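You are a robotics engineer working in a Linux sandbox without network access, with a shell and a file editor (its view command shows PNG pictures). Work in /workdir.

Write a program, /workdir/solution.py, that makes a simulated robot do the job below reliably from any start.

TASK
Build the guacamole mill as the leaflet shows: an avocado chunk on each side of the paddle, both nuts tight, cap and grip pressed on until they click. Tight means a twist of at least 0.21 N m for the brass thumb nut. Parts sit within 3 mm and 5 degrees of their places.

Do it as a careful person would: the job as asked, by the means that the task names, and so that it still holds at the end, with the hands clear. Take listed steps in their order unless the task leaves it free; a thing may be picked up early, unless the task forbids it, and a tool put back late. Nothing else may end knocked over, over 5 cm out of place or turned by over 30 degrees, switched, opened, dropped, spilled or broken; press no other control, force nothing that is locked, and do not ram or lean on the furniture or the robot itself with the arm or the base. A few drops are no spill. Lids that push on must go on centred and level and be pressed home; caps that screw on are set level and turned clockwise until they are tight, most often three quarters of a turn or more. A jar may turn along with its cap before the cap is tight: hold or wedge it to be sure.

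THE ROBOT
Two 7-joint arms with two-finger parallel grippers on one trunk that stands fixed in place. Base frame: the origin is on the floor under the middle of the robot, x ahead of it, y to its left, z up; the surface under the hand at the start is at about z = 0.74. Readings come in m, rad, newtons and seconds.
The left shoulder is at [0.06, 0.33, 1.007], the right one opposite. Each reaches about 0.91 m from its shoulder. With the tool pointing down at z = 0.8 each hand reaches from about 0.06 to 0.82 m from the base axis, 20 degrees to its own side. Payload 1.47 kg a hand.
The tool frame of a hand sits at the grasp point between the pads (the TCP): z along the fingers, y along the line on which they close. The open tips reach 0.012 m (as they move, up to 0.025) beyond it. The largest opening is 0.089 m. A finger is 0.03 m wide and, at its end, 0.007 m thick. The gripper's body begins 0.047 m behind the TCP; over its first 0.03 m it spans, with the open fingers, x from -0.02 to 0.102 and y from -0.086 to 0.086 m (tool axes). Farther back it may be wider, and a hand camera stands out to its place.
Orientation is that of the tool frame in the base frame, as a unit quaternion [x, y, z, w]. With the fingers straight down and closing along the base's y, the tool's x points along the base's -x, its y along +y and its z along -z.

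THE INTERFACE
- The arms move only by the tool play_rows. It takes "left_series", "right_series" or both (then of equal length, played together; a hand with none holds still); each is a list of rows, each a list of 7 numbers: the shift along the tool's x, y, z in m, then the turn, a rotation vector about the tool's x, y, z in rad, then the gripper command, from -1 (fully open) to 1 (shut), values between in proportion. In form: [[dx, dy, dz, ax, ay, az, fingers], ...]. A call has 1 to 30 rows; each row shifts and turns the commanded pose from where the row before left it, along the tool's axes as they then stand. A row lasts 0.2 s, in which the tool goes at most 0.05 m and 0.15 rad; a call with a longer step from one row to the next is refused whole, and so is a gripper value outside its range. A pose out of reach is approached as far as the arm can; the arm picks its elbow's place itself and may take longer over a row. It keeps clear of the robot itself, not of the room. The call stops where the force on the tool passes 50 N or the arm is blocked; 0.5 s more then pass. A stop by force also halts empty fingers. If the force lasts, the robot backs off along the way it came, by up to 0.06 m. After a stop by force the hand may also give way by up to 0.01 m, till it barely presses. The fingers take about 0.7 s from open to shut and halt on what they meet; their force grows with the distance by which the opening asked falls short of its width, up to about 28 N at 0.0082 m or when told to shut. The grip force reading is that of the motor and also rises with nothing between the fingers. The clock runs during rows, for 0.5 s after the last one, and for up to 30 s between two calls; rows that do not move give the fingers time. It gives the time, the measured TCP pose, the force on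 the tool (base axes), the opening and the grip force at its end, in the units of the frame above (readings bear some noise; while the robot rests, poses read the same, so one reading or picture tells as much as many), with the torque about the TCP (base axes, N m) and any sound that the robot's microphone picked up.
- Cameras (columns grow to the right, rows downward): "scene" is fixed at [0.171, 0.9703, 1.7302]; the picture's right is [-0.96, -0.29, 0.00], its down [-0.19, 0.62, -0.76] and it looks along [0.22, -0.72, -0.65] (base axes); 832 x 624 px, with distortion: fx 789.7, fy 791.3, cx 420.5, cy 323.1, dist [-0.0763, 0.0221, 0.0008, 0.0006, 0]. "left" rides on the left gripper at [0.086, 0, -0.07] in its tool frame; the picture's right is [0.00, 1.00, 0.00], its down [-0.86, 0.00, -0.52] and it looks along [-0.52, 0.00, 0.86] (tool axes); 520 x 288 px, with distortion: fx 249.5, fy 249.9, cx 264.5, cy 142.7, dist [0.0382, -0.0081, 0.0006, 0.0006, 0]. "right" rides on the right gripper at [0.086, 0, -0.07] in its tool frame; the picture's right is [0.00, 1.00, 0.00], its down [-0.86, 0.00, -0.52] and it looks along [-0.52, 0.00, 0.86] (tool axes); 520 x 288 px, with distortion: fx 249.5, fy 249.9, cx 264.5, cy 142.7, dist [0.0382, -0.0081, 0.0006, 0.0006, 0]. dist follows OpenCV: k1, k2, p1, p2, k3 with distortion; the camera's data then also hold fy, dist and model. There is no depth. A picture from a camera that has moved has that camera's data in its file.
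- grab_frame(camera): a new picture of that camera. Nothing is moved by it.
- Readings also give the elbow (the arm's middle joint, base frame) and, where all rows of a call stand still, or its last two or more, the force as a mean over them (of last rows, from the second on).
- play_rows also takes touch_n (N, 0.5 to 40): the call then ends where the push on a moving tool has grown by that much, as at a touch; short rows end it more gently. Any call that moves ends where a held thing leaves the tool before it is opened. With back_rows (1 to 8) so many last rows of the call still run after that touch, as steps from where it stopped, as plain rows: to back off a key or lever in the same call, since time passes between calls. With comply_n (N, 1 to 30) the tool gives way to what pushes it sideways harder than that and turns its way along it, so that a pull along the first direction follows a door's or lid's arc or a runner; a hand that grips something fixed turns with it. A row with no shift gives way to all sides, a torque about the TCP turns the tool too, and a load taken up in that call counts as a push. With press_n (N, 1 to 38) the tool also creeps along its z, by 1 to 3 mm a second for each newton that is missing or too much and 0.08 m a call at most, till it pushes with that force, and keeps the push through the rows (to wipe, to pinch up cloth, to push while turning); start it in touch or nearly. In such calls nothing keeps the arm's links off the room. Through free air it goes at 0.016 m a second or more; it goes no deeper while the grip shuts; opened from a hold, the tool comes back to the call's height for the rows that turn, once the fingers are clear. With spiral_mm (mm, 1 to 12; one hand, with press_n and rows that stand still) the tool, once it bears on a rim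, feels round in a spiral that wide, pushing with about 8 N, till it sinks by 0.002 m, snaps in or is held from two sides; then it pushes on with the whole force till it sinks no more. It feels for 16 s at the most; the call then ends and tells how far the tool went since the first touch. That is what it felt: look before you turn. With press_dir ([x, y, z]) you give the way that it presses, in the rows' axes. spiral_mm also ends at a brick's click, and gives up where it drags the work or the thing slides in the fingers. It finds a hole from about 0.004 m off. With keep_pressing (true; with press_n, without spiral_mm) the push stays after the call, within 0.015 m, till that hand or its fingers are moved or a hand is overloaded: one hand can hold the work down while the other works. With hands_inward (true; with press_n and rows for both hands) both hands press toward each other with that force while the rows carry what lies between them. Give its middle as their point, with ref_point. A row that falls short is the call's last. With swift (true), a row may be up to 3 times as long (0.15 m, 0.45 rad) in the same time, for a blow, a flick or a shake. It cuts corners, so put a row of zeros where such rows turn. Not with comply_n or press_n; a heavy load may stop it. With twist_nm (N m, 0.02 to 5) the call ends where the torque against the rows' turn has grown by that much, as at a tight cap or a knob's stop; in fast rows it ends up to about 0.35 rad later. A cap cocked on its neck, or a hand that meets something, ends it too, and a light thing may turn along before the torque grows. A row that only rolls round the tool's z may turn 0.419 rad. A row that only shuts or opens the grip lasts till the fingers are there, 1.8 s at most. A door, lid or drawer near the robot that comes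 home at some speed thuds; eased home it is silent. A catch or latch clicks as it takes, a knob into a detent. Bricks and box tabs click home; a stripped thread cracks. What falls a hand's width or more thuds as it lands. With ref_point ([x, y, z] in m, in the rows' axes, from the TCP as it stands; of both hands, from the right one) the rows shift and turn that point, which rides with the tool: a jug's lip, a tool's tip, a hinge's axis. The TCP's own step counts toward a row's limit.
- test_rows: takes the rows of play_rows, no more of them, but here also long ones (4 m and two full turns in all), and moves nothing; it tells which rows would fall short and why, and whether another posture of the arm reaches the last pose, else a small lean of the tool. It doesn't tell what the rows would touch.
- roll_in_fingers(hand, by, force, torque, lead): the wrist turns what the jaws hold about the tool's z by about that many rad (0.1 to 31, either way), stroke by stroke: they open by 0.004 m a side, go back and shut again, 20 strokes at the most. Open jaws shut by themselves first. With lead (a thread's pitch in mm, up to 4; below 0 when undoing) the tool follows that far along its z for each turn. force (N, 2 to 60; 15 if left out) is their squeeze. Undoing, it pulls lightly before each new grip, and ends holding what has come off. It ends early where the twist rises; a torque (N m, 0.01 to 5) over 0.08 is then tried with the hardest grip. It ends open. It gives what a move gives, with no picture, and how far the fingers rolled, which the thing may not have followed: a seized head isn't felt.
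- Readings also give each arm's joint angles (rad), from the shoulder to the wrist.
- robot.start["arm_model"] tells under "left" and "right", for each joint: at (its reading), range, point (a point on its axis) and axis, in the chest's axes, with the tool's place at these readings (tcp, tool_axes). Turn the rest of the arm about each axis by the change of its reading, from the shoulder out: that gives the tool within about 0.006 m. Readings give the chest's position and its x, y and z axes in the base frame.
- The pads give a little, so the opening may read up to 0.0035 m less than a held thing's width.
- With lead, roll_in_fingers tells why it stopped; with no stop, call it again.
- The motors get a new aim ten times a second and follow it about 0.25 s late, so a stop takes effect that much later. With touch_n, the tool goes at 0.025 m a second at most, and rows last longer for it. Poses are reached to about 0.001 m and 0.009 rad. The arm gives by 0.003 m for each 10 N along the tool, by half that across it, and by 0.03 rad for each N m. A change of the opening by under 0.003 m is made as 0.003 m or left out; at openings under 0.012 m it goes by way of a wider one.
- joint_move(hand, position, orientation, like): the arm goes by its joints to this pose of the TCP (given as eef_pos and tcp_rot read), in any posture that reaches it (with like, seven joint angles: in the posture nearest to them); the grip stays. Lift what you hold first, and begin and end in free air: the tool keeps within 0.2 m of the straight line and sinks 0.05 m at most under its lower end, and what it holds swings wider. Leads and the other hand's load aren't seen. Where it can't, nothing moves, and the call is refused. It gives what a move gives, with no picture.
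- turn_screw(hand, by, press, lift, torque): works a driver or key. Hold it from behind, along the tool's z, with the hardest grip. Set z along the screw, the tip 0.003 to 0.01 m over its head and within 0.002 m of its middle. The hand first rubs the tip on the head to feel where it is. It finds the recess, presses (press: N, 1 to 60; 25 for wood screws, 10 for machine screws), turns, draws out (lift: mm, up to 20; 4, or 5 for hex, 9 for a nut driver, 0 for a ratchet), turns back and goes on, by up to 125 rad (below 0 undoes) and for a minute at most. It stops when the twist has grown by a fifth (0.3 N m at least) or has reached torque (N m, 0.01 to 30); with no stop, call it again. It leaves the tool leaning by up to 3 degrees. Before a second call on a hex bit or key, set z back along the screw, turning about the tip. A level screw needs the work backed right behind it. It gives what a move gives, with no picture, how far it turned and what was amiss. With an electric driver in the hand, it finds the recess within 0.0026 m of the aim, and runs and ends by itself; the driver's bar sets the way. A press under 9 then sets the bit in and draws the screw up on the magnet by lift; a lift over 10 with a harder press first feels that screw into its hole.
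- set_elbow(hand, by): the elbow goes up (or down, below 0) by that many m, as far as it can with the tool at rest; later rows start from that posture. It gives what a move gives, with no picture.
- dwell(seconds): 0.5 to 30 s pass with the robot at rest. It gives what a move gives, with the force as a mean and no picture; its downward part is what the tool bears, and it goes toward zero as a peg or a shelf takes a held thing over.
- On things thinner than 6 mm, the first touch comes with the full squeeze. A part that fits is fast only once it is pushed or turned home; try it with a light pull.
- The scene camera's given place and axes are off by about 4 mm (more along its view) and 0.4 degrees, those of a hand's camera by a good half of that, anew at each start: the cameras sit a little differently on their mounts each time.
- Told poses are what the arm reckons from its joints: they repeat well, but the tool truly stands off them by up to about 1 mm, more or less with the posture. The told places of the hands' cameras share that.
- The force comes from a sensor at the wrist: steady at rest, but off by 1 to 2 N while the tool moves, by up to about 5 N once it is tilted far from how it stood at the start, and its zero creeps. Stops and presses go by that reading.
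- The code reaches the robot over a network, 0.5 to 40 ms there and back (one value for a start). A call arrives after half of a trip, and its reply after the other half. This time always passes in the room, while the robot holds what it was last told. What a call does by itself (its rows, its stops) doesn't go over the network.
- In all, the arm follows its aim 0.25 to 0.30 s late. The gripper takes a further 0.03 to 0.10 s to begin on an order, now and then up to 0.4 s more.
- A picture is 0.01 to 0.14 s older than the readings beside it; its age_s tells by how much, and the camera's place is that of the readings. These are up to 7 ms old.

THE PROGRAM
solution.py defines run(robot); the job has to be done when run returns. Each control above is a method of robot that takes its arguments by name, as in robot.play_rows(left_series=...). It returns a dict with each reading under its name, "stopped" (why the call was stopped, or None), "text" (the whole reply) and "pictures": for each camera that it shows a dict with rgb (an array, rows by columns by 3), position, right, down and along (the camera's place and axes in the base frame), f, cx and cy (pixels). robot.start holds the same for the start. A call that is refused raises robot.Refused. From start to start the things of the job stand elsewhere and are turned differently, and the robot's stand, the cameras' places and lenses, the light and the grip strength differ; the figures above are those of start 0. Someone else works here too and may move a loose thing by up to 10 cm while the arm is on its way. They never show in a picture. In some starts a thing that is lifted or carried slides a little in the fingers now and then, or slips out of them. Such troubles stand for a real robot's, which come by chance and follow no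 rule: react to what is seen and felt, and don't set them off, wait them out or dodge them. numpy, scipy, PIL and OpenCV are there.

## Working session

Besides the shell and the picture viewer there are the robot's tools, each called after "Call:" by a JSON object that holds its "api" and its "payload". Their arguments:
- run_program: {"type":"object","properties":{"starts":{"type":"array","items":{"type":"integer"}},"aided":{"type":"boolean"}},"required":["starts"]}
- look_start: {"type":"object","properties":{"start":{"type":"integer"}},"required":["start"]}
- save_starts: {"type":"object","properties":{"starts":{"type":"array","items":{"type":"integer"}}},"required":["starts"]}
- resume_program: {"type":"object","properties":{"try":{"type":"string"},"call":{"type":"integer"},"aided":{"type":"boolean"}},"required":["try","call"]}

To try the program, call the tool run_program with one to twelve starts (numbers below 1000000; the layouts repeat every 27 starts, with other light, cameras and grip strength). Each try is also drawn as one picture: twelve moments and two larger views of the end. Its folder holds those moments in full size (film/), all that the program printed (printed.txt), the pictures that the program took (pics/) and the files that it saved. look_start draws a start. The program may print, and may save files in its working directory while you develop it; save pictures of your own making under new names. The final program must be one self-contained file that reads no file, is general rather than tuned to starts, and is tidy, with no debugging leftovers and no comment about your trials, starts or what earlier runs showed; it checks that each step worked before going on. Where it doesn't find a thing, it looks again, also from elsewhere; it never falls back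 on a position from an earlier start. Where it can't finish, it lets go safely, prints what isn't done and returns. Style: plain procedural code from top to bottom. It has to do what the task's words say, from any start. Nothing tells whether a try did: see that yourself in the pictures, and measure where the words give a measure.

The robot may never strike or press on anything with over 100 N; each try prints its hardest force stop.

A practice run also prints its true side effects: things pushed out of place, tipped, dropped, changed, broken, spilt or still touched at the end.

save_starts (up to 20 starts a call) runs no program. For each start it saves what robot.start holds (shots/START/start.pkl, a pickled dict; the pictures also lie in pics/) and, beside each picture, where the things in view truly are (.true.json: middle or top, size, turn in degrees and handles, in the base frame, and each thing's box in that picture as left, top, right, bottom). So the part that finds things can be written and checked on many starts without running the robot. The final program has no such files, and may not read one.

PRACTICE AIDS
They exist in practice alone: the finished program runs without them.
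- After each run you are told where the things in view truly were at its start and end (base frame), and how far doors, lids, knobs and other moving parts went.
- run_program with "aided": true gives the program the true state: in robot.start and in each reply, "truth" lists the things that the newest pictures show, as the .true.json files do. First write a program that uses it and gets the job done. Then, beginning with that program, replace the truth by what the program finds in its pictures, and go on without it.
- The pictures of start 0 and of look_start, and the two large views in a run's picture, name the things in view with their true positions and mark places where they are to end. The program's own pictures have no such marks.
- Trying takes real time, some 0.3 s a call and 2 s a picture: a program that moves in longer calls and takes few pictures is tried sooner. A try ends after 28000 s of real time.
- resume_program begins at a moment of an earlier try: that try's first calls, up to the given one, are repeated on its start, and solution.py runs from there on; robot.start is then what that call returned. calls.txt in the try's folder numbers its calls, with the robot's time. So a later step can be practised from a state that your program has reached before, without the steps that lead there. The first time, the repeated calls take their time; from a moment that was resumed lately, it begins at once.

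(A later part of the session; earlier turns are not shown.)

```bash
cd /workdir; cat dev/60_routes.py dev/62_survey.py dev/64_grips.py
```

```text
# ---------------------------------------------------------------- finding room for the hand

PARKED = {'right': frame([0.26, -0.35, 1.14], pointing_down(0)), 'left': frame([0.26, 0.56, 1.14], pointing_down(0.8))}
# The pegs and the paddle's socket on the board, and a fence before the things at the table's far left.
FIXTURES = np.vstack([*[lathe((4, 0), (4, 13), x=x, y=y) for x in (-5, 55) for y in (-330, -390)],
                      lathe((11, 0), (11, 16), x=-85, y=-345), slab(500, 1, 0, 100, y=545, spacing=12)])
SHOULDERS = {'right': (0.06, -0.33), 'left': (0.06, 0.33)}
COLUMNS = [lathe((70, 700), (70, 1000), x=x / MM, y=y / MM)[::3] for x, y in SHOULDERS.values()]


def hand_boxes(opening):
    """The hand as boxes (low corner, high corner) in the tool's axes; the first four are its pads."""
    half, tip = opening / 2 / MM, tip_reach(opening) / MM
    finger = np.array([[[-15, half, tip - 11], [15, half + 7.5, tip]], [[-16, half, tip - 45], [16, half + 13.5, tip - 11]],
                       [[-13, half, tip - 55], [13, half + 24, tip - 45]], [[-13, half, tip - 66], [13, half + 38, tip - 55]],
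                       [[-8, half + 10, -85], [8, 52 + 0.76 * half, tip - 63]]])
    fingers = np.stack([finger, np.sort(finger * [1, -1, 1], axis=1)], 1).reshape(-1, 2, 3)
    return MM * np.concatenate([fingers, [
        [[-24, -53, -70], [24, 53, -47]], [[-31, -53, -110], [31, 53, -70]], [[-40, -55, -230], [40, 55, -110]],
        [[-58, -18, -120], [-30, 18, -77]], [[73, -14, -100], [111, 14, -63]],
        [[55, -7, -112], [80, 7, -85]], [[30, -7, -130], [55, 7, -100]]]])


def box_corners(boxes):
    return np.stack([boxes[:, pick, [0, 1, 2]] for pick in np.ndindex(2, 2, 2)], 1).reshape(-1, 3)


def gap_to(points, pose, boxes):
    """The least distance from some points to boxes that ride on a pose, up to 5 cm."""
    local = apply(inverse(pose), points).astype(np.float32)
    local = local[((local > boxes[:, 0].min(0) - 0.05) & (local < boxes[:, 1].max(0) + 0.05)).all(1)]
    gaps = [np.maximum(np.maximum(low - local, local - high), 0) for low, high in boxes.astype(np.float32)]
    return np.sqrt(min((gap * gap).sum(1).min(initial=0.0025) for gap in gaps))


def to_wall(points):
    return apply(inverse(STATE['bench']), points)[..., 1] - WALL


def headroom(pose, boxes):
    """The least distance of boxes that ride on a pose from the bench, and from the wall less a margin."""
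    points = apply(pose, box_corners(boxes))
    return min((points[:, 2] - ground(points)).min(), to_wall(points).min() - 0.008)


def obstacles(*but):
    """Points on all that stands on the bench, but for some parts."""
    rim = slab(*(BOARD_HIGH - BOARD_LOW) / MM, 0, 0)[::2] + [*(BOARD_LOW + BOARD_HIGH) / 2, 0]
    rim = rim[np.isclose(rim[:, :2], BOARD_LOW).any(1) | np.isclose(rim[:, :2], BOARD_HIGH).any(1)]
    points = np.vstack([apply(STATE['bench'], np.vstack([FIXTURES, rim])), *STATE['cradles'], *COLUMNS,
                        *[body_of(part) for part in STATE['parts'] if not any(part is other for other in but)]])
    return points[np.unique(np.round(points / 0.003) @ [1e6, 1e3, 1], return_index=True)[1]]


def arm_gaps(hand, angles, points):
    """For rows of joint angles: the least distance of forearm and wrist from some points and from the wall."""
    joints = arm_frames(hand, angles)[1]
    balls = np.stack([joints[:, 3], (joints[:, 3] + joints[:, 4]) / 2, joints[:, 4], joints[:, 6]], 1)
    radii = np.array([0.1, 0.095, 0.095, 0.06])
    return (np.minimum(cKDTree(points).query(balls, distance_upper_bound=0.16)[0], to_wall(balls)) - radii).min(1)


def judge(hand, poses, openings, points, rise, least=1.5 * MM):
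    """What each tool pose costs, coming down on it from above: infinite if it is out of reach or has no room."""
    poses = np.array(poses)
    angles, good = postures(hand, poses)
    above, good_above = postures(hand, [shifted(pose, Z * rise) for pose in poses], angles)
    good &= good_above & (np.abs(above - angles).max(1) < 0.5 + 3 * rise) & (arm_gaps(hand, angles, points) > 0.005)
    costs = np.full(len(poses), np.inf)
    shapes = [hand_boxes(opening) for opening in openings]
    for index in np.flatnonzero(good):
        if min(headroom(poses[index], boxes) for boxes in shapes) < least:
            continue
        gap, height = min(0.05, to_wall(apply(poses[index], box_corners(shapes[0]))).min() / 2 - 0.007), 0.0
        while gap > least and height < rise + 0.004:
            here = gap_to(points, shifted(poses[index], Z * height), shapes[0])
            gap, height = min(gap, here + height / 20 * (here > least)), height + max(here, 0.004)
        if gap > least:
            wrist = np.abs(angles[index, 4:])
            costs[index] = 4 * np.exp(-gap / 0.005) + 0.3 * wrist[0] + 0.1 * wrist[2] ** 2 + 2 * (wrist[2] > 2.85)
    return costs


def route_is_clear(hand, stations, points, margin):
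    """Whether the hand and its load stay clear while the joints go evenly from each posture to the next."""
    path = np.vstack([np.linspace(a, b, int(np.abs(b - a).max() / (0.012 + 2 * margin)) + 3) for a, b in zip(stations, stations[1:])])
    poses = arm_frames(hand, path)[0]
    shapes = [(np.eye(4), hand_boxes(float(reading(hand, 'width'))))]
    if STATE['held']:
        body = KINDS[STATE['held']['part']['kind']]['body']
        shapes.append((STATE['held']['pose'], np.array([[body.min(0), body.max(0)]])))
    return all(min(gap_to(points, pose @ place, boxes), headroom(pose @ place, boxes)) > margin
               for pose in poses[np.argsort(poses[:, 2, 3])] for place, boxes in shapes
               ) and arm_gaps(hand, path, points).min() > -0.01


def travel(hand, goal):
    """Takes the tool to a pose by the lowest clear route: straight up, across by the joints, straight down."""
    other = HANDS[hand == 'right']
    if np.linalg.norm(STATE['aim'][other][:3, 3] - PARKED[other][:3, 3]) > 0.01 and goal is not PARKED[hand]:
        travel(other, PARKED[other])
    points = obstacles(*[STATE['held']['part']] if STATE['held'] else [])
    rises = np.array([0, 0.02, 0.045, 0.08, 0.12, 0.16, 0.2, 0.25])
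    starts, ends = ([shifted(pose, Z * rise) for rise in rises] for pose in (STATE['aim'][hand], goal))
    leaving, can_leave = postures(hand, starts, reading(hand, 'joint angles'))
    leaving[0], can_leave[0] = reading(hand, 'joint angles'), True
    arriving, can_arrive = postures(hand, ends, postures(hand, [goal])[0][0])
    pairs = [(up, down) for up, down in sorted(np.ndindex(len(rises), len(rises)), key=lambda pair: rises[list(pair)].sum())
             if can_leave[:up + 1].all() and can_arrive[:down + 1].all()]
    detours = [[], *[[frame([x, y * (1 if hand == 'left' else -1), 1.14], axes[:3, :3])]
                     for axes in (goal, starts[0]) for x, y in ((0.5, 0.15), (0.4, 0.3))]]
    for margin, detour in [(margin, detour) for margin in (0.02, 0.007, 0.003) for detour in detours]:
        by_way, can_pass = postures(hand, detour) if detour else ([], [True])
        for up, down in pairs if can_pass[0] else ():
            if route_is_clear(hand, [leaving[up], *by_way, arriving[down]], points, margin):
                if up:
                    go(hand, starts[up], stride=0.03)
                for pose, angles in zip([*detour, ends[down]], [*by_way, arriving[down]]):
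                    swing_to(hand, pose, angles)
                if down:
                    go(hand, goal, stride=0.03)
                return
    raise Setback(f'no clear route for the {hand} hand')


def hands_for(spot):
    """The hands that may work at a spot, the handier one first."""
    return ('left', 'right') if spot[1] > STATE['bench'][1, 3] + 0.12 else ('right', 'left')[:1 + (spot[1] > -0.2)]


def view_of(spot, distance, heading=None, hand=None):
    """Takes a picture of a spot from the handiest place above it, if given with the camera toward a heading."""
    points = obstacles()
    headings = np.arange(12) * np.pi / 6 if heading is None else heading + np.radians([0, -15, 15, -30, 30, -50, 50, -90, 90])
    for hand in [hand] if hand else hands_for(spot):
        for dip, further in ((90, 0), (90, 0.04), (78, 0), (90, 0.08), (78, 0.06), (90, 0.13), (64, 0), (64, 0.08)):
            axes = [pointing_down(angle, np.radians(dip - 90) + CAMERA_DIP) for angle in headings]
            poses = [frame(spot - tool @ apply(CAMERA_MOUNT, Z * (distance + further)), tool) for tool in axes]
            costs = judge(hand, poses, [float(reading(hand, 'width'))], points, 0.02, least=0.022)
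            costs += 0 if heading is None else 2 * np.abs(headings - heading)
            if np.isfinite(costs.min()):
                travel(hand, poses[costs.argmin()])
                return look(hand)
    raise Setback('there is no place to look from')


# ---------------------------------------------------------------- looking over the bench

# Places for the camera over the bench, in the axes of the mill's base: hand, x, y and heading.
LOOKOUTS = (('right', -0.13, -0.05, 1.57), ('right', -0.02, -0.2, 1.57), ('right', -0.13, -0.3, -1.57),
            ('right', 0.03, -0.36, -1.57), ('left', -0.13, 0.36, 1.57), ('left', -0.07, 0.2, -1.57))
SURE = 0.45


def overhead(place, heading):
    """The tool's pose with its camera at a place and looking straight down."""
    axes = pointing_down(heading, CAMERA_DIP)
    return frame(place - axes @ CAMERA_MOUNT[:3, 3], axes)


def find_base():
    """Raises the hands, finds the mill's base and returns the pictures taken."""
    pictures = STATE['robot'].start['pictures']
    views = [make_view(pictures[hand], FULL_OPENING, STATE['mount'][hand]) for hand in HANDS]
    for hand in HANDS:
        if STATE['aim'][hand][2, 3] < 1.07:
            lift(hand, 1.08 - STATE['aim'][hand][2, 3], stride=0.025)
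    swing_to('left', PARKED['left'], postures('left', [PARKED['left']])[0][0])
    for place in ([0.5, -0.08, 1.22], [0.45, -0.25, 1.22], [0.45, 0.08, 1.22]):
        goal = overhead(place, np.pi / 2)
        swing_to('right', goal, postures('right', [goal])[0][0])
        views.append(look('right'))
        for part in sort_out(sightings('base', views) + sightings('deck', views), []):
            if part['kind'] == 'base' and part['score'] > 0.5:
                part.update(pose=part['pose'] @ frame(axes=turn(Z * np.pi * (part['pose'][0, 0] < 0))), placed=True)
                STATE['parts'], STATE['bench'] = [part], part['pose']
                return views[2:]
    raise Setback('the base of the mill is not to be seen')


def find_leaflet(views):
    """Finds the leaflet behind the mill, so that the hands keep clear of it."""
    def pose_of(x, y, heading):
        return STATE['bench'] @ frame([x, y, TABLE_TOP - BOARD_TOP], turn(Z * heading))

    best = np.array([0.17, 0.0, 0.0])
    for scale in (4, 2, 2, 1):
        for step in np.diag([0.007, 0.012, 0.03]) * scale:
            best = max((best + k * step for k in range(-2, 3)), key=lambda at: cover('leaflet', pose_of(*at), views))
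    pose = fit('leaflet', pose_of(*best), views, (8, 8, 0.1), (0.1, 0.1, 3))[0]
    STATE['parts'].append({'kind': 'leaflet', 'pose': pose, 'score': 1.0, 'placed': True})


def loose(kind=None):
    held = STATE['held'] and STATE['held']['part']
    return [part for part in STATE['parts'] if not part['placed'] and part is not held and kind in (None, part['kind'])]


def placed(kind):
    return [part for part in STATE['parts'] if part['placed'] and part['kind'] == kind]


def notice(views, afresh=None):
    """Brings the loose parts up to date with new pictures; looks anew for those in doubt, and for one kind."""
    for view in views:
        view.pop('clear', None)
    parts = loose()
    for part in parts:
        points = body_of(part)[::5]
        seen = [view for view in views if sample(clear_pixels(view), project(view, points)[None]).mean() > 0.6
                and unit(view['eye'][:3, 3] - points[0])[2] > 0.5]
        if seen:
            pose, part['score'] = settle(part['kind'], part['pose'], seen, 3, (5, 3, 2))
            part['pose'] = pose if part['score'] > SURE else part['pose']
    others = [part for part in STATE['parts'] if not any(part is one for one in parts)]
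    for kind, traits in KINDS.items():
        known = sum(part['kind'] == kind and part['score'] > SURE for part in STATE['parts'])
        if known < traits['count'] or kind == afresh:
            parts += sightings(kind, views)
    STATE['parts'] = others + sort_out(parts, others)


def survey(shift=(0, 0)):
    """Takes pictures of the whole bench from above."""
    views = []
    for hand, x, y, heading in LOOKOUTS:
        goal = overhead(apply(STATE['bench'], [x + shift[0], y + shift[1], 0.39]), heading)
        if postures(hand, [goal])[1][0]:
            travel(hand, goal)
            set_opening(hand, FULL_OPENING)
            views.append(look(hand))
    return views


def take_stock():
    """Finds the base, the leaflet and the parts, and with their help the true mounts of the cameras."""
    views = find_base() + survey()
    find_leaflet(views)
    notice(views)
    marks = [part for part in STATE['parts']
             if part['score'] > 0.6 and lean_of(part['pose']) < 2 and part['kind'] not in ('leaflet', 'crank')]
    for hand in HANDS:
        own = [view for view in views if view['hand'] == hand]
        STATE['mount'][hand] = calibrate(own, marks) if own else STATE['mount'][hand]
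    for part in loose() + placed('base'):
        part['pose'] = settle(part['kind'], part['pose'], views, 2, (3, 2))[0]


# ---------------------------------------------------------------- choosing a grip

def pinch(point, width, bite, pitch=0, aside=0, spin=0, roll=0, cost=0.0):
    """A way to hold a part: the pads close on a point of it, so far within their tips and aside (mm, degrees)."""
    axes = turn(Z * np.radians(spin)) @ turn(X * np.radians(roll)) @ pointing_down(0, np.radians(pitch))
    place = np.multiply(point, MM) - axes @ [aside * MM, 0, tip_reach(width * MM) - bite * MM]
    return {'pose': frame(place, axes), 'width': width * MM, 'cost': cost}


def from_above(point, width, depth, pitches=(0, -15, 15), spins=(0,), roll=0):
    """Pinches from above, in which the pads reach so deep under a point at the top of the part."""
    return [pinch(np.subtract(point, Z * (depth - 15 * abs(np.sin(np.radians(pitch))))), width, 0, pitch, 0, spin, roll,
                  cost=abs(pitch) / 10) for pitch in pitches for spin in spins]


def across(height, width, depth, pitches):
    """Pinches for a turned part that lies on its side, in which a corner of the pads reaches so deep past its axis."""
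    return [pinch((np.sign(pitch) * depth, 0, height), width, 0, pitch, 15 * np.sign(pitch) * (abs(pitch) < 80),
                  cost=abs(abs(pitch) - 45) / 25 + 7 / depth) for pitch in pitches]


def tube_grips(length, width):
    return from_above((0, 0, length), width, 20) + across(length - 16, width, 7.5, (-45, 45, -60, 60, -30, 30, -75, 75))


GRIPS = {
    'long spacer': tube_grips(75, 20),
    'short spacer': tube_grips(60, 20),
    'bowl': [grip for side in (-1, 1) for grip in from_above((0, side * 58, 56), 6, 15, roll=-15 * side)],
    'deck': from_above((63.5, 0, 12), 17, 16, spins=(-90, 90)),
    'hopper': [grip for side in (-1, 1) for grip in from_above((0, side * 59, 66), 5, 17, roll=-12 * side)],
    'sieve': from_above((0, 0, 19), 22, 13),
    'paddle': from_above((0, 0, 106), 10, 30, (0,), range(0, 180, 15)) + from_above((0, 0, 106), 10, 25, (-15, 15), (0, 90)),
    'chunk': [pinch((x, 0, 19), 42, 4.5, pitch * side, 0, 90 + 90 * side)
              for x, pitch in ((-7, 13), (-7, 11), (-3, 8), (0, 4)) for side in (1, -1)],
    'bridge': from_above((0, 0, 14), 30, 11, spins=(90,)),
    'nut': from_above((0, 0, 14), 29, 11, (0,)),
    'crank': from_above((0, -24, 12), 24, 11, spins=(-90, 90)),
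    'cap': from_above((0, 0, 18), 19, 14) + across(10, 19, 6.5, (-45, 45, -60, 60)),
    'grip': from_above((0, 0, 35), 26, 22) + across(19, 26, 9.5, (-45, 45, -60, 60, -30, 30)),
}
# Further grips that serve only to set a part down where it is easier to take.
ROUGH_GRIPS = {
    'long spacer': [grip for height in (37, 60) for depth in (7.5, 3) for grip in across(height, 20, depth, (-90, 90))],
    'short spacer': [grip for depth in (7.5, 3) for grip in across(30, 20, depth, (-90, 90))],
    'bridge': [grip for y in (-55, 55) for grip in from_above((0, y, 14), 30, 11, (0,), (-90, 90))]
    + [pinch((0, y, z), 30, 0, pitch, 0, 90, cost=1) for y, z, pitch in ((-90, 6, 50), (-97, 3, 36), (-100, 2, 30))],
    'chunk': from_above((-5, 0, 29), 42, 20, (0, -15, 15, -30, 30), (0, 180)),
    'nut': [pinch((0, 0, 8), 29, bite, pitch, aside, cost=4 / bite + abs(aside) / 10 + abs(pitch) / 60)
            for bite in (2.5, 5) for pitch in range(-60, 61, 20) for aside in (-9, 0, 9)],
    'cap': across(8, 19, 6.5, (-90, 90)),
    'grip': across(18, 26, 9.5, (-90, 90)),
}


def symmetries(kind, flips=False):
    """The turns that leave a kind of part looking the same."""
    traits = KINDS[kind]
    turns = [frame(axes=turn(Z * 2 * np.pi * k / traits['turns'])) for k in range(traits['turns'])]
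    over = frame(Z * traits['height'], turn(X * np.pi))
    return turns + [over @ one for one in turns if flips and traits['flips']]


def release_opening(width):
    """How far the fingers open to let go of a part; a wide part leaves little room."""
    return width + (0.008 if width < 0.04 else 0.004)


def best_seat(hand, kind, grip, seats, points):
    """For a part held in a grip: the cost, the part's pose and the tool's pose at the handiest of some seats."""
    best = (np.inf, None, None)
    for seat in sorted(seats, key=lambda seat: seat['cost']):
        if seat['cost'] < best[0]:
            poses = [seat['pose'] @ one @ grip['pose'] for one in seat.get('turns') or symmetries(kind)]
            costs = judge(hand, poses, [release_opening(grip['width']), grip['width']], points, seat['rise']) + seat['cost']
            if costs.min() < best[0]:
                best = (costs.min(), seat, poses[costs.argmin()])
    return best


def plan_pick(part, grips, seats, *without):
    """The handiest way to take a part to one of some seats, if some other parts were not there, or None."""
    kind, plans = part['kind'], []
    points, others = obstacles(*without), obstacles(part, *without)
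    stands = [part['pose'] @ one for one in symmetries(kind, flips=True)]
    for rank, hand in enumerate(hands_for(middle_of(part))):
        for grip in sorted(grips, key=lambda grip: grip['cost']):
            least = min([plan['cost'] for plan in plans], default=np.inf) - grip['cost'] - rank
            at_seat = None
            options = [stand for stand in stands if (stand @ grip['pose'])[2, 2] < -0.45]
            for spare in (0.022, 0.012, 0.006) if options and least > 0 else ():
                costs = judge(hand, [stand @ grip['pose'] for stand in options],
                              [grip['width'] + spare, grip['width']], points, HOVER)
                costs += [2 * ((stand @ grip['pose'])[2, 0] < -0.4) for stand in options]
                if costs.min() < least:
                    at_seat = best_seat(hand, kind, grip, seats, others)[0] if at_seat is None else at_seat
                    cost = costs.min() + at_seat
                    if cost < least:
                        least = cost
                        plans.append({'cost': cost + grip['cost'] + rank, 'hand': hand, 'grip': grip, 'seats': seats,
                                      'stand': options[costs.argmin()], 'opening': grip['width'] + spare})
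    return min(plans, key=lambda plan: plan['cost'], default=None)
```

```bash
cd /workdir; cat dev/66_seats.py dev/70_steps.py
```

```text
# ---------------------------------------------------------------- the places in the mill

# For each kind, in the leaflet's order: the part that shows where it goes, its spots on that part and its
# height there, and the heights above its place at which it may catch on the way down (all in mm).
RODS_AT = [(0, -92), (0, 92)]
PLACES = {
    'long spacer': ('base', RODS_AT, 22, [177]),
    'bowl': ('base', [(0, 0)], 22, [5]),
    'deck': ('base', [(0, 0)], 97, [102]),
    'hopper': ('deck', [(0, 0)], -6, [18]),
    'sieve': ('hopper', [(0, 0)], 3.5, [15]),
    'paddle': ('sieve', [(0, 0)], 3.5, [16]),
    'chunk': ('paddle', [(28.7, 0), (-28.7, 0)], 0, []),
    'short spacer': ('deck', RODS_AT, 12, [90]),
    'bridge': ('paddle', [(0, 0)], 71, [57, 47, 35, 30]),
    'nut': ('bridge', RODS_AT, 14, [16]),
    'crank': ('bridge', [(0, 0)], 35, [22, 12]),
    'cap': ('crank', [(0, 0)], 12, [10]),
    'grip': ('crank', [(0, -64)], 12, [20]),
}
# The heights over their places below which nuts must be turned, and cap and grip be pressed (mm).
FREE_TRAVEL_ENDS = {'nut': 11, 'cap': 7, 'grip': 16}
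THREAD, TIGHT = 1.25 * MM, 0.3
HOVER = 0.06
# The room that the mill takes up as it grows.
MILL = np.vstack([slab(150, 230, 0, 109, spacing=12), lathe((64, 109), (64, 157)), slab(30, 220, 109, 199, spacing=12)])


def places(kind):
    """The poses of a kind of part in the finished mill."""
    guide, spots, z, _ = PLACES[kind]
    pose = placed(guide)[0]['pose']
    pointer = placed({'chunk': 'paddle', 'crank': 'paddle', 'nut': 'bridge', 'grip': 'crank'}.get(kind, 'deck')) or placed('base')
    heading = heading_of(pointer[0]['pose'])
    axes = turn(Z * (heading if guide == 'crank' else wrap(heading, np.pi)))
    return [frame(pose[:3, 3] + axes @ [x * MM, y * MM, z * MM], axes @ turn(Z * np.pi * (x < 0))) for x, y in spots]


def free_seats(kind):
    """Where a part may be let go: at a free place, or, on a rod, some way above it."""
    seats = []
    for index, pose in enumerate(places(kind)):
        if not any(part.get('place') == index for part in placed(kind)):
            for short in (0, 0.02, 0.04, 0.06) if 'spacer' in kind else (0.002, 0.005, 0.009, 0.016, 0.025) if kind == 'chunk' else (0,):
                catches = [height * MM - short for height in PLACES[kind][3]]
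                rise = max([0.016 if kind == 'nut' else 0.04 - short, *catches]) + 0.018
                seats.append({'place': index, 'pose': shifted(pose, Z * short), 'short': short, 'catches': catches,
                              'rise': rise, 'cost': short * (5 if catches else 300)})
    return seats


def serving_hands():
    """The hands that reach over the middle of the mill."""
    over = frame(apply(placed('base')[0]['pose'], Z * 0.26), pointing_down(0))
    return [hand for hand in HANDS if postures(hand, [over])[1][0]] or HANDS


def pick_cost(hand, kind, pose, points):
    """What it would cost to take a part with a pose in one of the grips that bring it to its place."""
    tools = [pose @ one @ grip['pose'] for grip in GRIPS[kind][:6] for one in symmetries(kind, flips=True)[::2 if
             KINDS[kind]['turns'] > 2 and lean_of(pose) < 45 else 1]]
    tools, width = [tool for tool in tools if tool[2, 2] < -0.45], GRIPS[kind][0]['width']
    return judge(hand, tools, [width + 0.012, width], points, HOVER).min() if tools else np.inf


def spare_seats(part):
    """Free spots on the bench where a part may be set down, upright or else on its side, and be taken again with ease."""
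    kind, found = part['kind'], []
    others = np.vstack([obstacles(part), apply(placed('base')[0]['pose'], MILL)])
    taken = cKDTree(np.vstack([others[others[:, 2] > BOARD_TOP + 2 * MM], body_of(part)])[:, :2])
    spots = apply(STATE['bench'], np.stack(np.meshgrid(np.arange(-0.21, 0.24, 0.01), np.arange(-0.5, 0.51, 0.01), [0]), -1))
    spots = spots.reshape(-1, 3)
    hands = serving_hands()
    reach = np.min([np.linalg.norm(spots[:, :2] - SHOULDERS[hand], axis=1) for hand in hands], 0)
    spots = spots[(reach > 0.26) & (reach < 0.66) & (taken.query(spots[:, :2])[0] > 0.03)]
    for lean in (0, 90) if lean_of(part['pose']) > 70 and kind != 'nut' else (0,):
        for heading in np.arange(4 if lean else max(1, 4 // KINDS[kind]['turns'])) * np.pi / 2:
            shape = resting(kind, np.zeros(3), heading, lean, 0)
            plan = np.unique(np.round(apply(shape, KINDS[kind]['body'])[:, :2] / 0.008), axis=0) * 0.008
            points = spots[:, None] + np.c_[plan, np.zeros(len(plan))]
            room, beyond = taken.query(points[..., :2], distance_upper_bound=0.1)[0].min(1), off_board(points)
            costs = np.linalg.norm(spots - middle_of(part), axis=1) + 6 * np.exp(-room / 0.03) + lean / 30
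            to_edges = apply(inverse(STATE['bench']), points)[..., :2].min(1) - [TABLE_EDGE + 0.025, WALL + 0.06]
            costs[(room < 0.016) | (beyond.max(1) > -0.006) & (beyond.min(1) < 0.015) | (to_edges.min(1) < 0)] = np.inf
            for _ in range(6):
                spot, cost = spots[costs.argmin()], costs.min()
                costs[np.linalg.norm(spots - spot, axis=1) < 0.06] = np.inf
                pose = shifted(shape, [*spot[:2], ground(spot)])
                hand = min(hands, key=lambda hand: np.linalg.norm(spot[:2] - SHOULDERS[hand]))
                cost += pick_cost(hand, kind, pose, others) if np.isfinite(cost) else 0
                found += [(cost, pose)] if np.isfinite(cost) else []
    return [{'pose': shifted(pose, Z * short), 'short': short, 'catches': [], 'rise': HOVER, 'cost': cost + 100 * short}
            for cost, pose in sorted(found, key=lambda pair: pair[0])[:12]
            for short in ((0, 0.005, 0.009, 0.012) if kind in ('nut', 'bridge') else (0,))]


def plan_aside(part, *without):
    return plan_pick(part, GRIPS[part['kind']] + ROUGH_GRIPS.get(part['kind'], []), spare_seats(part), *without)


def first_to_move(part, plan_for):
    """The loose neighbour of a part without which there would be a plan for it, or None."""
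    near = cKDTree(body_of(part))
    gaps = [(near.query(body_of(other))[0].min(), other) for other in loose() if other is not part]
    for gap, other in sorted(gaps, key=lambda pair: pair[0])[:3]:
        if gap < 0.07 and plan_for(other) and plan_aside(other):
            return other
    return None


def in_the_way(part):
    """Which part to set aside, if there is no way to bring a part straight to its place: a neighbour or the part itself."""
    seats = free_seats(part['kind'])
    return (first_to_move(part, lambda other: plan_pick(part, GRIPS[part['kind']], seats, other))
            or plan_aside(part) and part or first_to_move(part, lambda other: plan_aside(part, other)))


def under_deck():
    """The loose parts that could not be taken from under the deck's edge."""
    deck = cKDTree(apply(places('deck')[0], DECK)[:, :2])
    return [part for part in loose() if part['kind'] not in ('deck', 'bridge') and deck.query(body_of(part)[:, :2])[0].min() < 0.042]


# ---------------------------------------------------------------- taking a part

def close_look(part):
    """Looks from above at where a loose part was; returns it as it lies now and the picture, or None."""
    kind, spot = part['kind'], middle_of(part)
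    size = np.ptp(KINDS[kind]['body'], axis=0).max()
    view = view_of(spot, 0.18 + size / 2, heading=0 if size > 0.2 else None)
    notice([view], afresh=kind)
    seen = [other for other in loose(kind) if other['score'] > SURE and np.linalg.norm(middle_of(other) - spot) < 0.025]
    log('close look', kind, [(round(p['score'], 2), middle_of(p), round(lean_of(p['pose']))) for p in loose(kind)])
    return {'part': max(seen, key=lambda other: other['score']), 'view': view} if seen else None


def find(kind, choice=0):
    """Finds a loose part of a kind, if need be by looking over the whole bench again; returns it and a picture."""
    for shift in (None, (0, 0), (0.06, 0.07), (-0.04, -0.08)):
        if shift:
            notice(survey(shift), afresh=kind)
        for _ in range(3):
            known = sorted([part for part in loose(kind) if part['score'] > SURE], key=lambda part: lean_of(part['pose']))
            found = known and close_look(known[choice % len(known)])
            if found:
                return found['part'], found['view']
    raise Setback(f'no {kind} is to be seen')


def hover_over(part, plan, views):
    """Brings the open hand over a part and looks whether it is still there; returns its pose for the grip."""
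    hand, grip, kind = plan['hand'], plan['grip'], part['kind']
    travel(hand, shifted(plan['stand'] @ grip['pose'], Z * HOVER))
    set_opening(hand, plan['opening'])
    if part['placed']:
        return plan['stand']
    view = look(hand)
    pose = settle(kind, part['pose'], [view, *views], 2, (6, 3, 2))[0]
    share = fit(kind, pose, [view], (1, 1, 1), (0.3, 0.3, 1), reaches=(4, 3))[1]
    log('hover', kind, round(share, 2), pose[:3, 3] - part['pose'][:3, 3], round(lean_of(pose)))
    if share < 0.3:
        raise Setback(f'the {kind} is no longer where it was')
    spin = swing(plan['stand'][:3, 2], pose[:3, 2] * np.sign(pose[:3, 2] @ plan['stand'][:3, 2]))
    stand = pose @ inverse(part['pose']) @ plan['stand']
    part['pose'] = pose
    return frame(stand[:3, 3], spin @ plan['stand'][:3, :3]) if KINDS[kind]['turns'] > 2 else stand


def held_pose():
    return tool_pose(STATE['held']['hand']) @ STATE['held']['pose']


def tool_for(pose):
    """The tool's pose at which the held part has a pose."""
    return pose @ inverse(STATE['held']['pose'])


def check_hold(resting_still=False):
    """Finds in a picture how the held part sits in the fingers, where it may have slid or swung."""
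    held = STATE['held']
    view, kind = look(held['hand']), held['part']['kind']
    tool = view['tool']
    pads = apply(tool, Z * (tip_reach(held['width']) - 0.007))
    axes = np.c_[unit(np.cross(tool[:3, 1], Z)), tool[:3, 1], unit(np.cross(np.cross(tool[:3, 1], Z), tool[:3, 1]))]
    roll = 4 if kind in ('bowl', 'hopper') else 0.4
    doubts = [((1.2, 0.3, 0.3), (roll, 0.5, 0.4), (5, 3, 2))] if resting_still else [
        ((0.3, 0.2, 0.6), (roll, 1, 0.4), (5, 3, 2)), ((1, 0.3, 4), (roll, 5, 0.6), (16, 10, 6, 3, 2))]
    fits = [fit(kind, tool @ held['pose'], [view], shift, tip, axes, pads, reaches) for shift, tip, reaches in doubts]
    for pose, share in fits:
        change = inverse(tool @ held['pose']) @ pose
        log('in hand', round(share, 2), (tool @ held['pose'])[:3, :3] @ change[:3, 3] @ axes, np.degrees(turn_of(pose @ inverse(tool @ held['pose'])) @ axes))
    pose, share = fits[-1] if fits[-1][1] > fits[0][1] + 0.08 else fits[0]
    held['pose'] = inverse(tool) @ pose
    return share


def take(part, plan, views=()):
    """Goes down on a part, closes the fingers on it and lifts it."""
    hand, grip, kind = plan['hand'], plan['grip'], part['kind']
    stand = hover_over(part, plan, views)
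    goal = stand @ grip['pose']
    go(hand, shifted(goal, Z * 0.045), stride=0.01)
    stopped = move(hand, shifted(goal, Z * 0.02), stride=0.004, touch_n=4) or move(hand, goal, stride=0.003, touch_n=4)
    if stopped and tool_pose(hand)[2, 3] > goal[2, 3] + 2 * MM:
        raise Setback(f'the fingers met something on their way to the {kind}')
    set_opening(hand, grip['width'] - 1.6 * MM if kind == 'chunk' else 0)
    width = float(reading(hand, 'width'))
    if abs(width - grip['width']) > 4.5 * MM or width < 0.7 * MM:
        set_opening(hand, plan['opening'])
        raise Setback(f'the fingers did not close on the {kind} as they should')
    miss = turn_of(inverse(tool_pose(hand)) @ goal), (inverse(tool_pose(hand)) @ goal)[:3, 3]
    STATE['held'] = {'hand': hand, 'part': part, 'width': grip['width'], 'from': stand,
                     'pose': frame(miss[1] * [1, 0, 1], turn(miss[0] * Y)) @ inverse(grip['pose'])}
    if not part['placed'] and kind in ('deck', 'bridge', 'crank') and stand[2, 3] > BOARD_TOP + 6 * MM:
        STATE['cradles'].append(body_of(part)[KINDS[kind]['body'][:, 2] < 7 * MM])
    part['placed'] = False
    check_hold(resting_still=True)
    go(hand, shifted(STATE['aim'][hand], Z * 0.012), stride=0.004)
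    lift(hand, HOVER - 0.012)


# ---------------------------------------------------------------- setting a part down

def carry_to(seats):
    """Carries the held part to over the handiest of some seats; returns the seat with the part's pose in it."""
    held = STATE['held']
    hand, kind = held['hand'], held['part']['kind']
    for _ in range(3):
        grip = {'pose': inverse(held['pose']), 'width': held['width']}
        _, seat, tool = best_seat(hand, kind, grip, seats, obstacles(held['part']))
        if seat is None:
            raise Setback(f'there is no room to set the {kind} down as it is held')
        goal = tool @ held['pose']
        travel(hand, shifted(tool, Z * seat['rise']))
        if check_hold() < 0.25:
            raise Setback(f'the {kind} does not sit in the fingers as it should')
        if np.linalg.norm(turn_of(grip['pose'] @ held['pose'])) < 0.06:
            return {**seat, 'pose': goal}
    raise Setback(f'the {kind} keeps shifting in the fingers')


def height_over(seat):
    return held_pose()[2, 3] - seat['pose'][2, 3]


def sink(seat, end, touch):
    """Lowers the held part straight to a height over its seat, slowly where it may catch, and stops at a touch."""
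    hand, height, rows = STATE['held']['hand'], height_over(seat), []
    down, goal = -STATE['aim'][hand][2, :3], shifted(STATE['aim'][hand], Z * (end - height))
    while height > end + 1e-4:
        near = any(-4 * MM < height - catch < 6 * MM for catch in [*seat['catches'], 0])
        step = min(1.3 * MM if near else 4 * MM, height - end)
        rows.append([*(down * step).tolist(), 0, 0, 0, STATE['fingers'][hand]])
        height -= step
    note_aim(hand, goal, play(hand, rows, touch_n=touch))


def bear_at(hand, goal):
    """Takes the tool to a pose close by; returns the mean force and torque on it there."""
    go(hand, goal, stride=0.0015)
    replies = [command('dwell', seconds=0.5) for _ in range(4)]
    return np.mean([[reply[f'{hand}_ft_force'], reply[f'{hand}_ft_torque']] for reply in replies], 0)


def feel_way(step):
    """Presses the held part lightly on what stops it, finds the spot from the torque and takes a step toward the way in."""
    hand, kind = STATE['held']['hand'], STATE['held']['part']['kind']
    start, pose = STATE['aim'][hand], held_pose()
    force, torque = bear_at(hand, shifted(start, -Z * 0.005)) - bear_at(hand, shifted(start, Z * 0.0015))
    if force[2] > 3:
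        lever = np.cross(force, torque) / (force @ force)
        spot = start[:3, 3] + lever + force * (pose[2, 3] - start[2, 3] - lever[2]) / force[2]
        holes = apply(pose, [[0, y, 0] for y in {'deck': (-ROD_Y, ROD_Y), 'bridge': (-ROD_Y, 0, ROD_Y)}.get(kind, (0,))])
        away = min(spot - holes, key=np.linalg.norm) * (-1 if kind in ('bowl', 'hopper', 'sieve', 'paddle') else 1)
        log('feel', force, torque, away)
        go(hand, shifted(STATE['aim'][hand], unit(away * [1, 1, 0]) * step))


def wiggle_down(depth):
    """Lowers the held part in small circles, past a ledge or a tight spot."""
    hand = STATE['held']['hand']
    ways = [[1.1 * MM * np.cos(row * np.pi / 4), 1.1 * MM * np.sin(row * np.pi / 4), -depth * row / 20] for row in range(20)]
    move(hand, *[shifted(STATE['aim'][hand], way) for way in [*ways, -Z * depth]], touch_n=12)


def slide_down(seat, end, enough):
    """Lowers the held part toward a height over its seat till it is low enough; feels its way where it catches."""
    kind, before = STATE['held']['part']['kind'], np.inf
    for count in range(10):
        sink(seat, end, touch=2.5 if kind == 'chunk' else 4)
        height = height_over(seat)
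        log('height', round(height, 4), held_pose()[:2, 3] - seat['pose'][:2, 3])
        check_still_held()
        if height < enough:
            return
        if height > before - MM:
            if not seat['catches']:
                break
            if count % 4 != 3 and any(abs(height - catch) < 3.5 * MM for catch in seat['catches']):
                feel_way(0.9 * MM)
            else:
                wiggle_down(min(height - end, 0.006))
        before = min(before, height)
    raise Setback(f'the {kind} does not go into its place')


def line_up(seat, height):
    """Lowers the held part to a height over its seat in short steps, and takes up what the arm strays from its aim."""
    hand = STATE['held']['hand']
    for rest in (0.004, 0.002, 0):
        go(hand, shifted(seat['pose'], Z * (height + rest)) @ inverse(held_pose()) @ STATE['aim'][hand], stride=0.002)
        log('line', held_pose()[:3, 3] - seat['pose'][:3, 3], np.degrees(turn_of(held_pose() @ inverse(seat['pose']))))


def lower_into(seat):
    """Lowers the held part into its seat. The bridge goes onto the paddle's shaft first, and with it to the rods."""
    hand, kind = STATE['held']['hand'], STATE['held']['part']['kind']
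    top = max([0.002, *seat['catches']])
    go(hand, *[tool_for(shifted(seat['pose'], Z * (top + height))) for height in (0.016, 0.01)], stride=0.004)
    if 'place' not in seat:
        return slide_down(seat, 0 if seat['short'] else -2.5 * MM, 2.5 * MM)
    line_up(seat, top + 3 * MM)
    if kind == 'bridge':
        slide_down(seat, 0.043, 0.045)
        line_up(seat, 0.037)
        slide_down(seat, 0.0315, 0.033)
        go(hand, shifted(STATE['aim'][hand], (placed('deck')[0]['pose'] - seat['pose'])[:3, 3] * [1, 1, 0]), stride=0.001)
    slide_down(seat, 0 if seat['short'] else -2.5 * MM, FREE_TRAVEL_ENDS.get(kind, 2) * MM)


def screw_down(seat):
    """Turns the held nut down its thread till it is tight."""
    hand = STATE['held']['hand']
    for _ in range(5):
        turns = height_over(seat) / THREAD
        reply = command('roll_in_fingers', hand=hand, by=float(np.clip(turns, 1.5, 4.9) * 2 * np.pi), force=20, torque=TIGHT,
                        lead=THREAD / MM if turns > 0.5 else 0.01)
        log(reply['text'].split('chest axes')[1], height_over(seat)); look(hand)
        STATE['aim'][hand] = tool_pose(hand)
        if reply['fingers rolled'] < np.clip(turns, 1.5, 4.9) * 2 * np.pi - 0.1:
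            return


def press_home(seat):
    """Presses the held part down till it clicks."""
    hand = STATE['held']['hand']
    look(hand)
    for force in (12, 20, 30):
        reply = stand_still(hand, 3, press_n=force, press_dir=(-tool_pose(hand)[2, :3]).tolist())
        log(reply['text'].split('chest axes')[1], height_over(seat)); look(hand)
        if 'click' in reply['text']:
            return


def check_still_held():
    held = STATE['held']
    if reading(held['hand'], 'width') < max(held['width'] - 6 * MM, 0.5 * MM):
        raise Setback(f"the {held['part']['kind']} has left the fingers")


def let_go(seat):
    """Opens the fingers a little and draws the hand straight up."""
    held = STATE['held']
    hand, part, spot = held['hand'], held['part'], held_pose()[:2, 3]
    set_opening(hand, release_opening(held['width']))
    part['pose'] = frame([*spot, seat['pose'][2, 3] - seat['short']], seat['pose'][:3, :3])
    part.update(placed='place' in seat, place=seat.get('place'), score=1.0)
    STATE['held'] = None
    lift(hand, 0.02, stride=0.005)
    lift(hand, seat['rise'] - 0.02, stride=0.02)
    return part


def set_aside(part):
    """Moves a loose part to a free spot where it is easy to take."""
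    found = close_look(part)
    plan = found and plan_aside(found['part'])
    if not plan:
        raise Setback(f"there is no way to move the {part['kind']} aside")
    take(found['part'], plan, [found['view']])
    set_down(plan['seats'])


def set_down(seats):
    seat = carry_to(seats)
    lower_into(seat)
    let_go(seat)


# ---------------------------------------------------------------- looking at the mill

def measure(part, view):
    """Finds where a placed part sits; returns the share of its outline that shows.

    The plates go with the rods, so all that is built moves with them."""
    order = ['base', *PLACES]
    above = [other for other in STATE['parts'] if other['placed'] and other['kind'] in order[order.index(part['kind']) + 1:]
             and other['kind'] not in ('paddle', 'sieve')]
    view = {**view, 'hidden': [outline(view, corners(body_of(other)))[3] for other in above]}
    spin = 4 if KINDS[part['kind']]['turns'] < 3 else 0.01
    pose, share = fit(part['kind'], part['pose'], [view], (3, 3, 0.2), (0.02, 0.02, spin), reaches=(8, 5, 3, 2))
    log('measure', part['kind'], round(share, 2), pose[:3, 3], pose[:3, 3] - part['pose'][:3, 3], round(np.degrees(heading_of(pose)), 1))
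    if share > 0.3:
        change = pose @ inverse(part['pose'])
        for other in STATE['parts'] if part['kind'] in ('base', 'deck', 'bridge') else [part]:
            if other['placed'] and other['kind'] != 'leaflet':
                other['pose'] = change @ other['pose']
        part['seen by'] = view['hand']
    return share


def inspect(hand, kinds):
    """Looks at the mill from above and measures its top plate and the placed parts of some kinds."""
    plate = (placed('bridge') or placed('deck') or placed('base'))[0]
    view = view_of(apply(plate['pose'], Z * 0.02), 0.22, heading=0, hand=hand)
    kinds = {*kinds, *(['paddle'] if plate['kind'] == 'deck' else [])} - {plate['kind']}
    for part in [plate, *[part for kind in PLACES if kind in kinds for part in placed(kind)]]:
        part['score'] = measure(part, view)


# ---------------------------------------------------------------- the steps

def put_in(kind, choice):
    """One try at bringing a part of a kind to its place."""
    part, view = find(kind, choice)
    plan = plan_pick(part, GRIPS[kind], free_seats(kind))
    if plan is None:
        return set_aside(in_the_way(part) or part)
    hand, guide = plan['hand'], PLACES[kind][0]
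    log('plan', hand, round(plan['cost'], 2), plan['opening'], 'tool lean %.0f' % (180 - lean_of(plan['stand'] @ plan['grip']['pose'])))
    if placed(guide)[0].get('seen by') != hand:
        inspect(hand, [guide])
    take(part, plan, [view])
    seat = carry_to(free_seats(kind))
    lower_into(seat)
    if kind == 'nut':
        screw_down(seat)
    elif kind in ('cap', 'grip'):
        press_home(seat)
    let_go(seat)
    inspect(hand, [kind])
```

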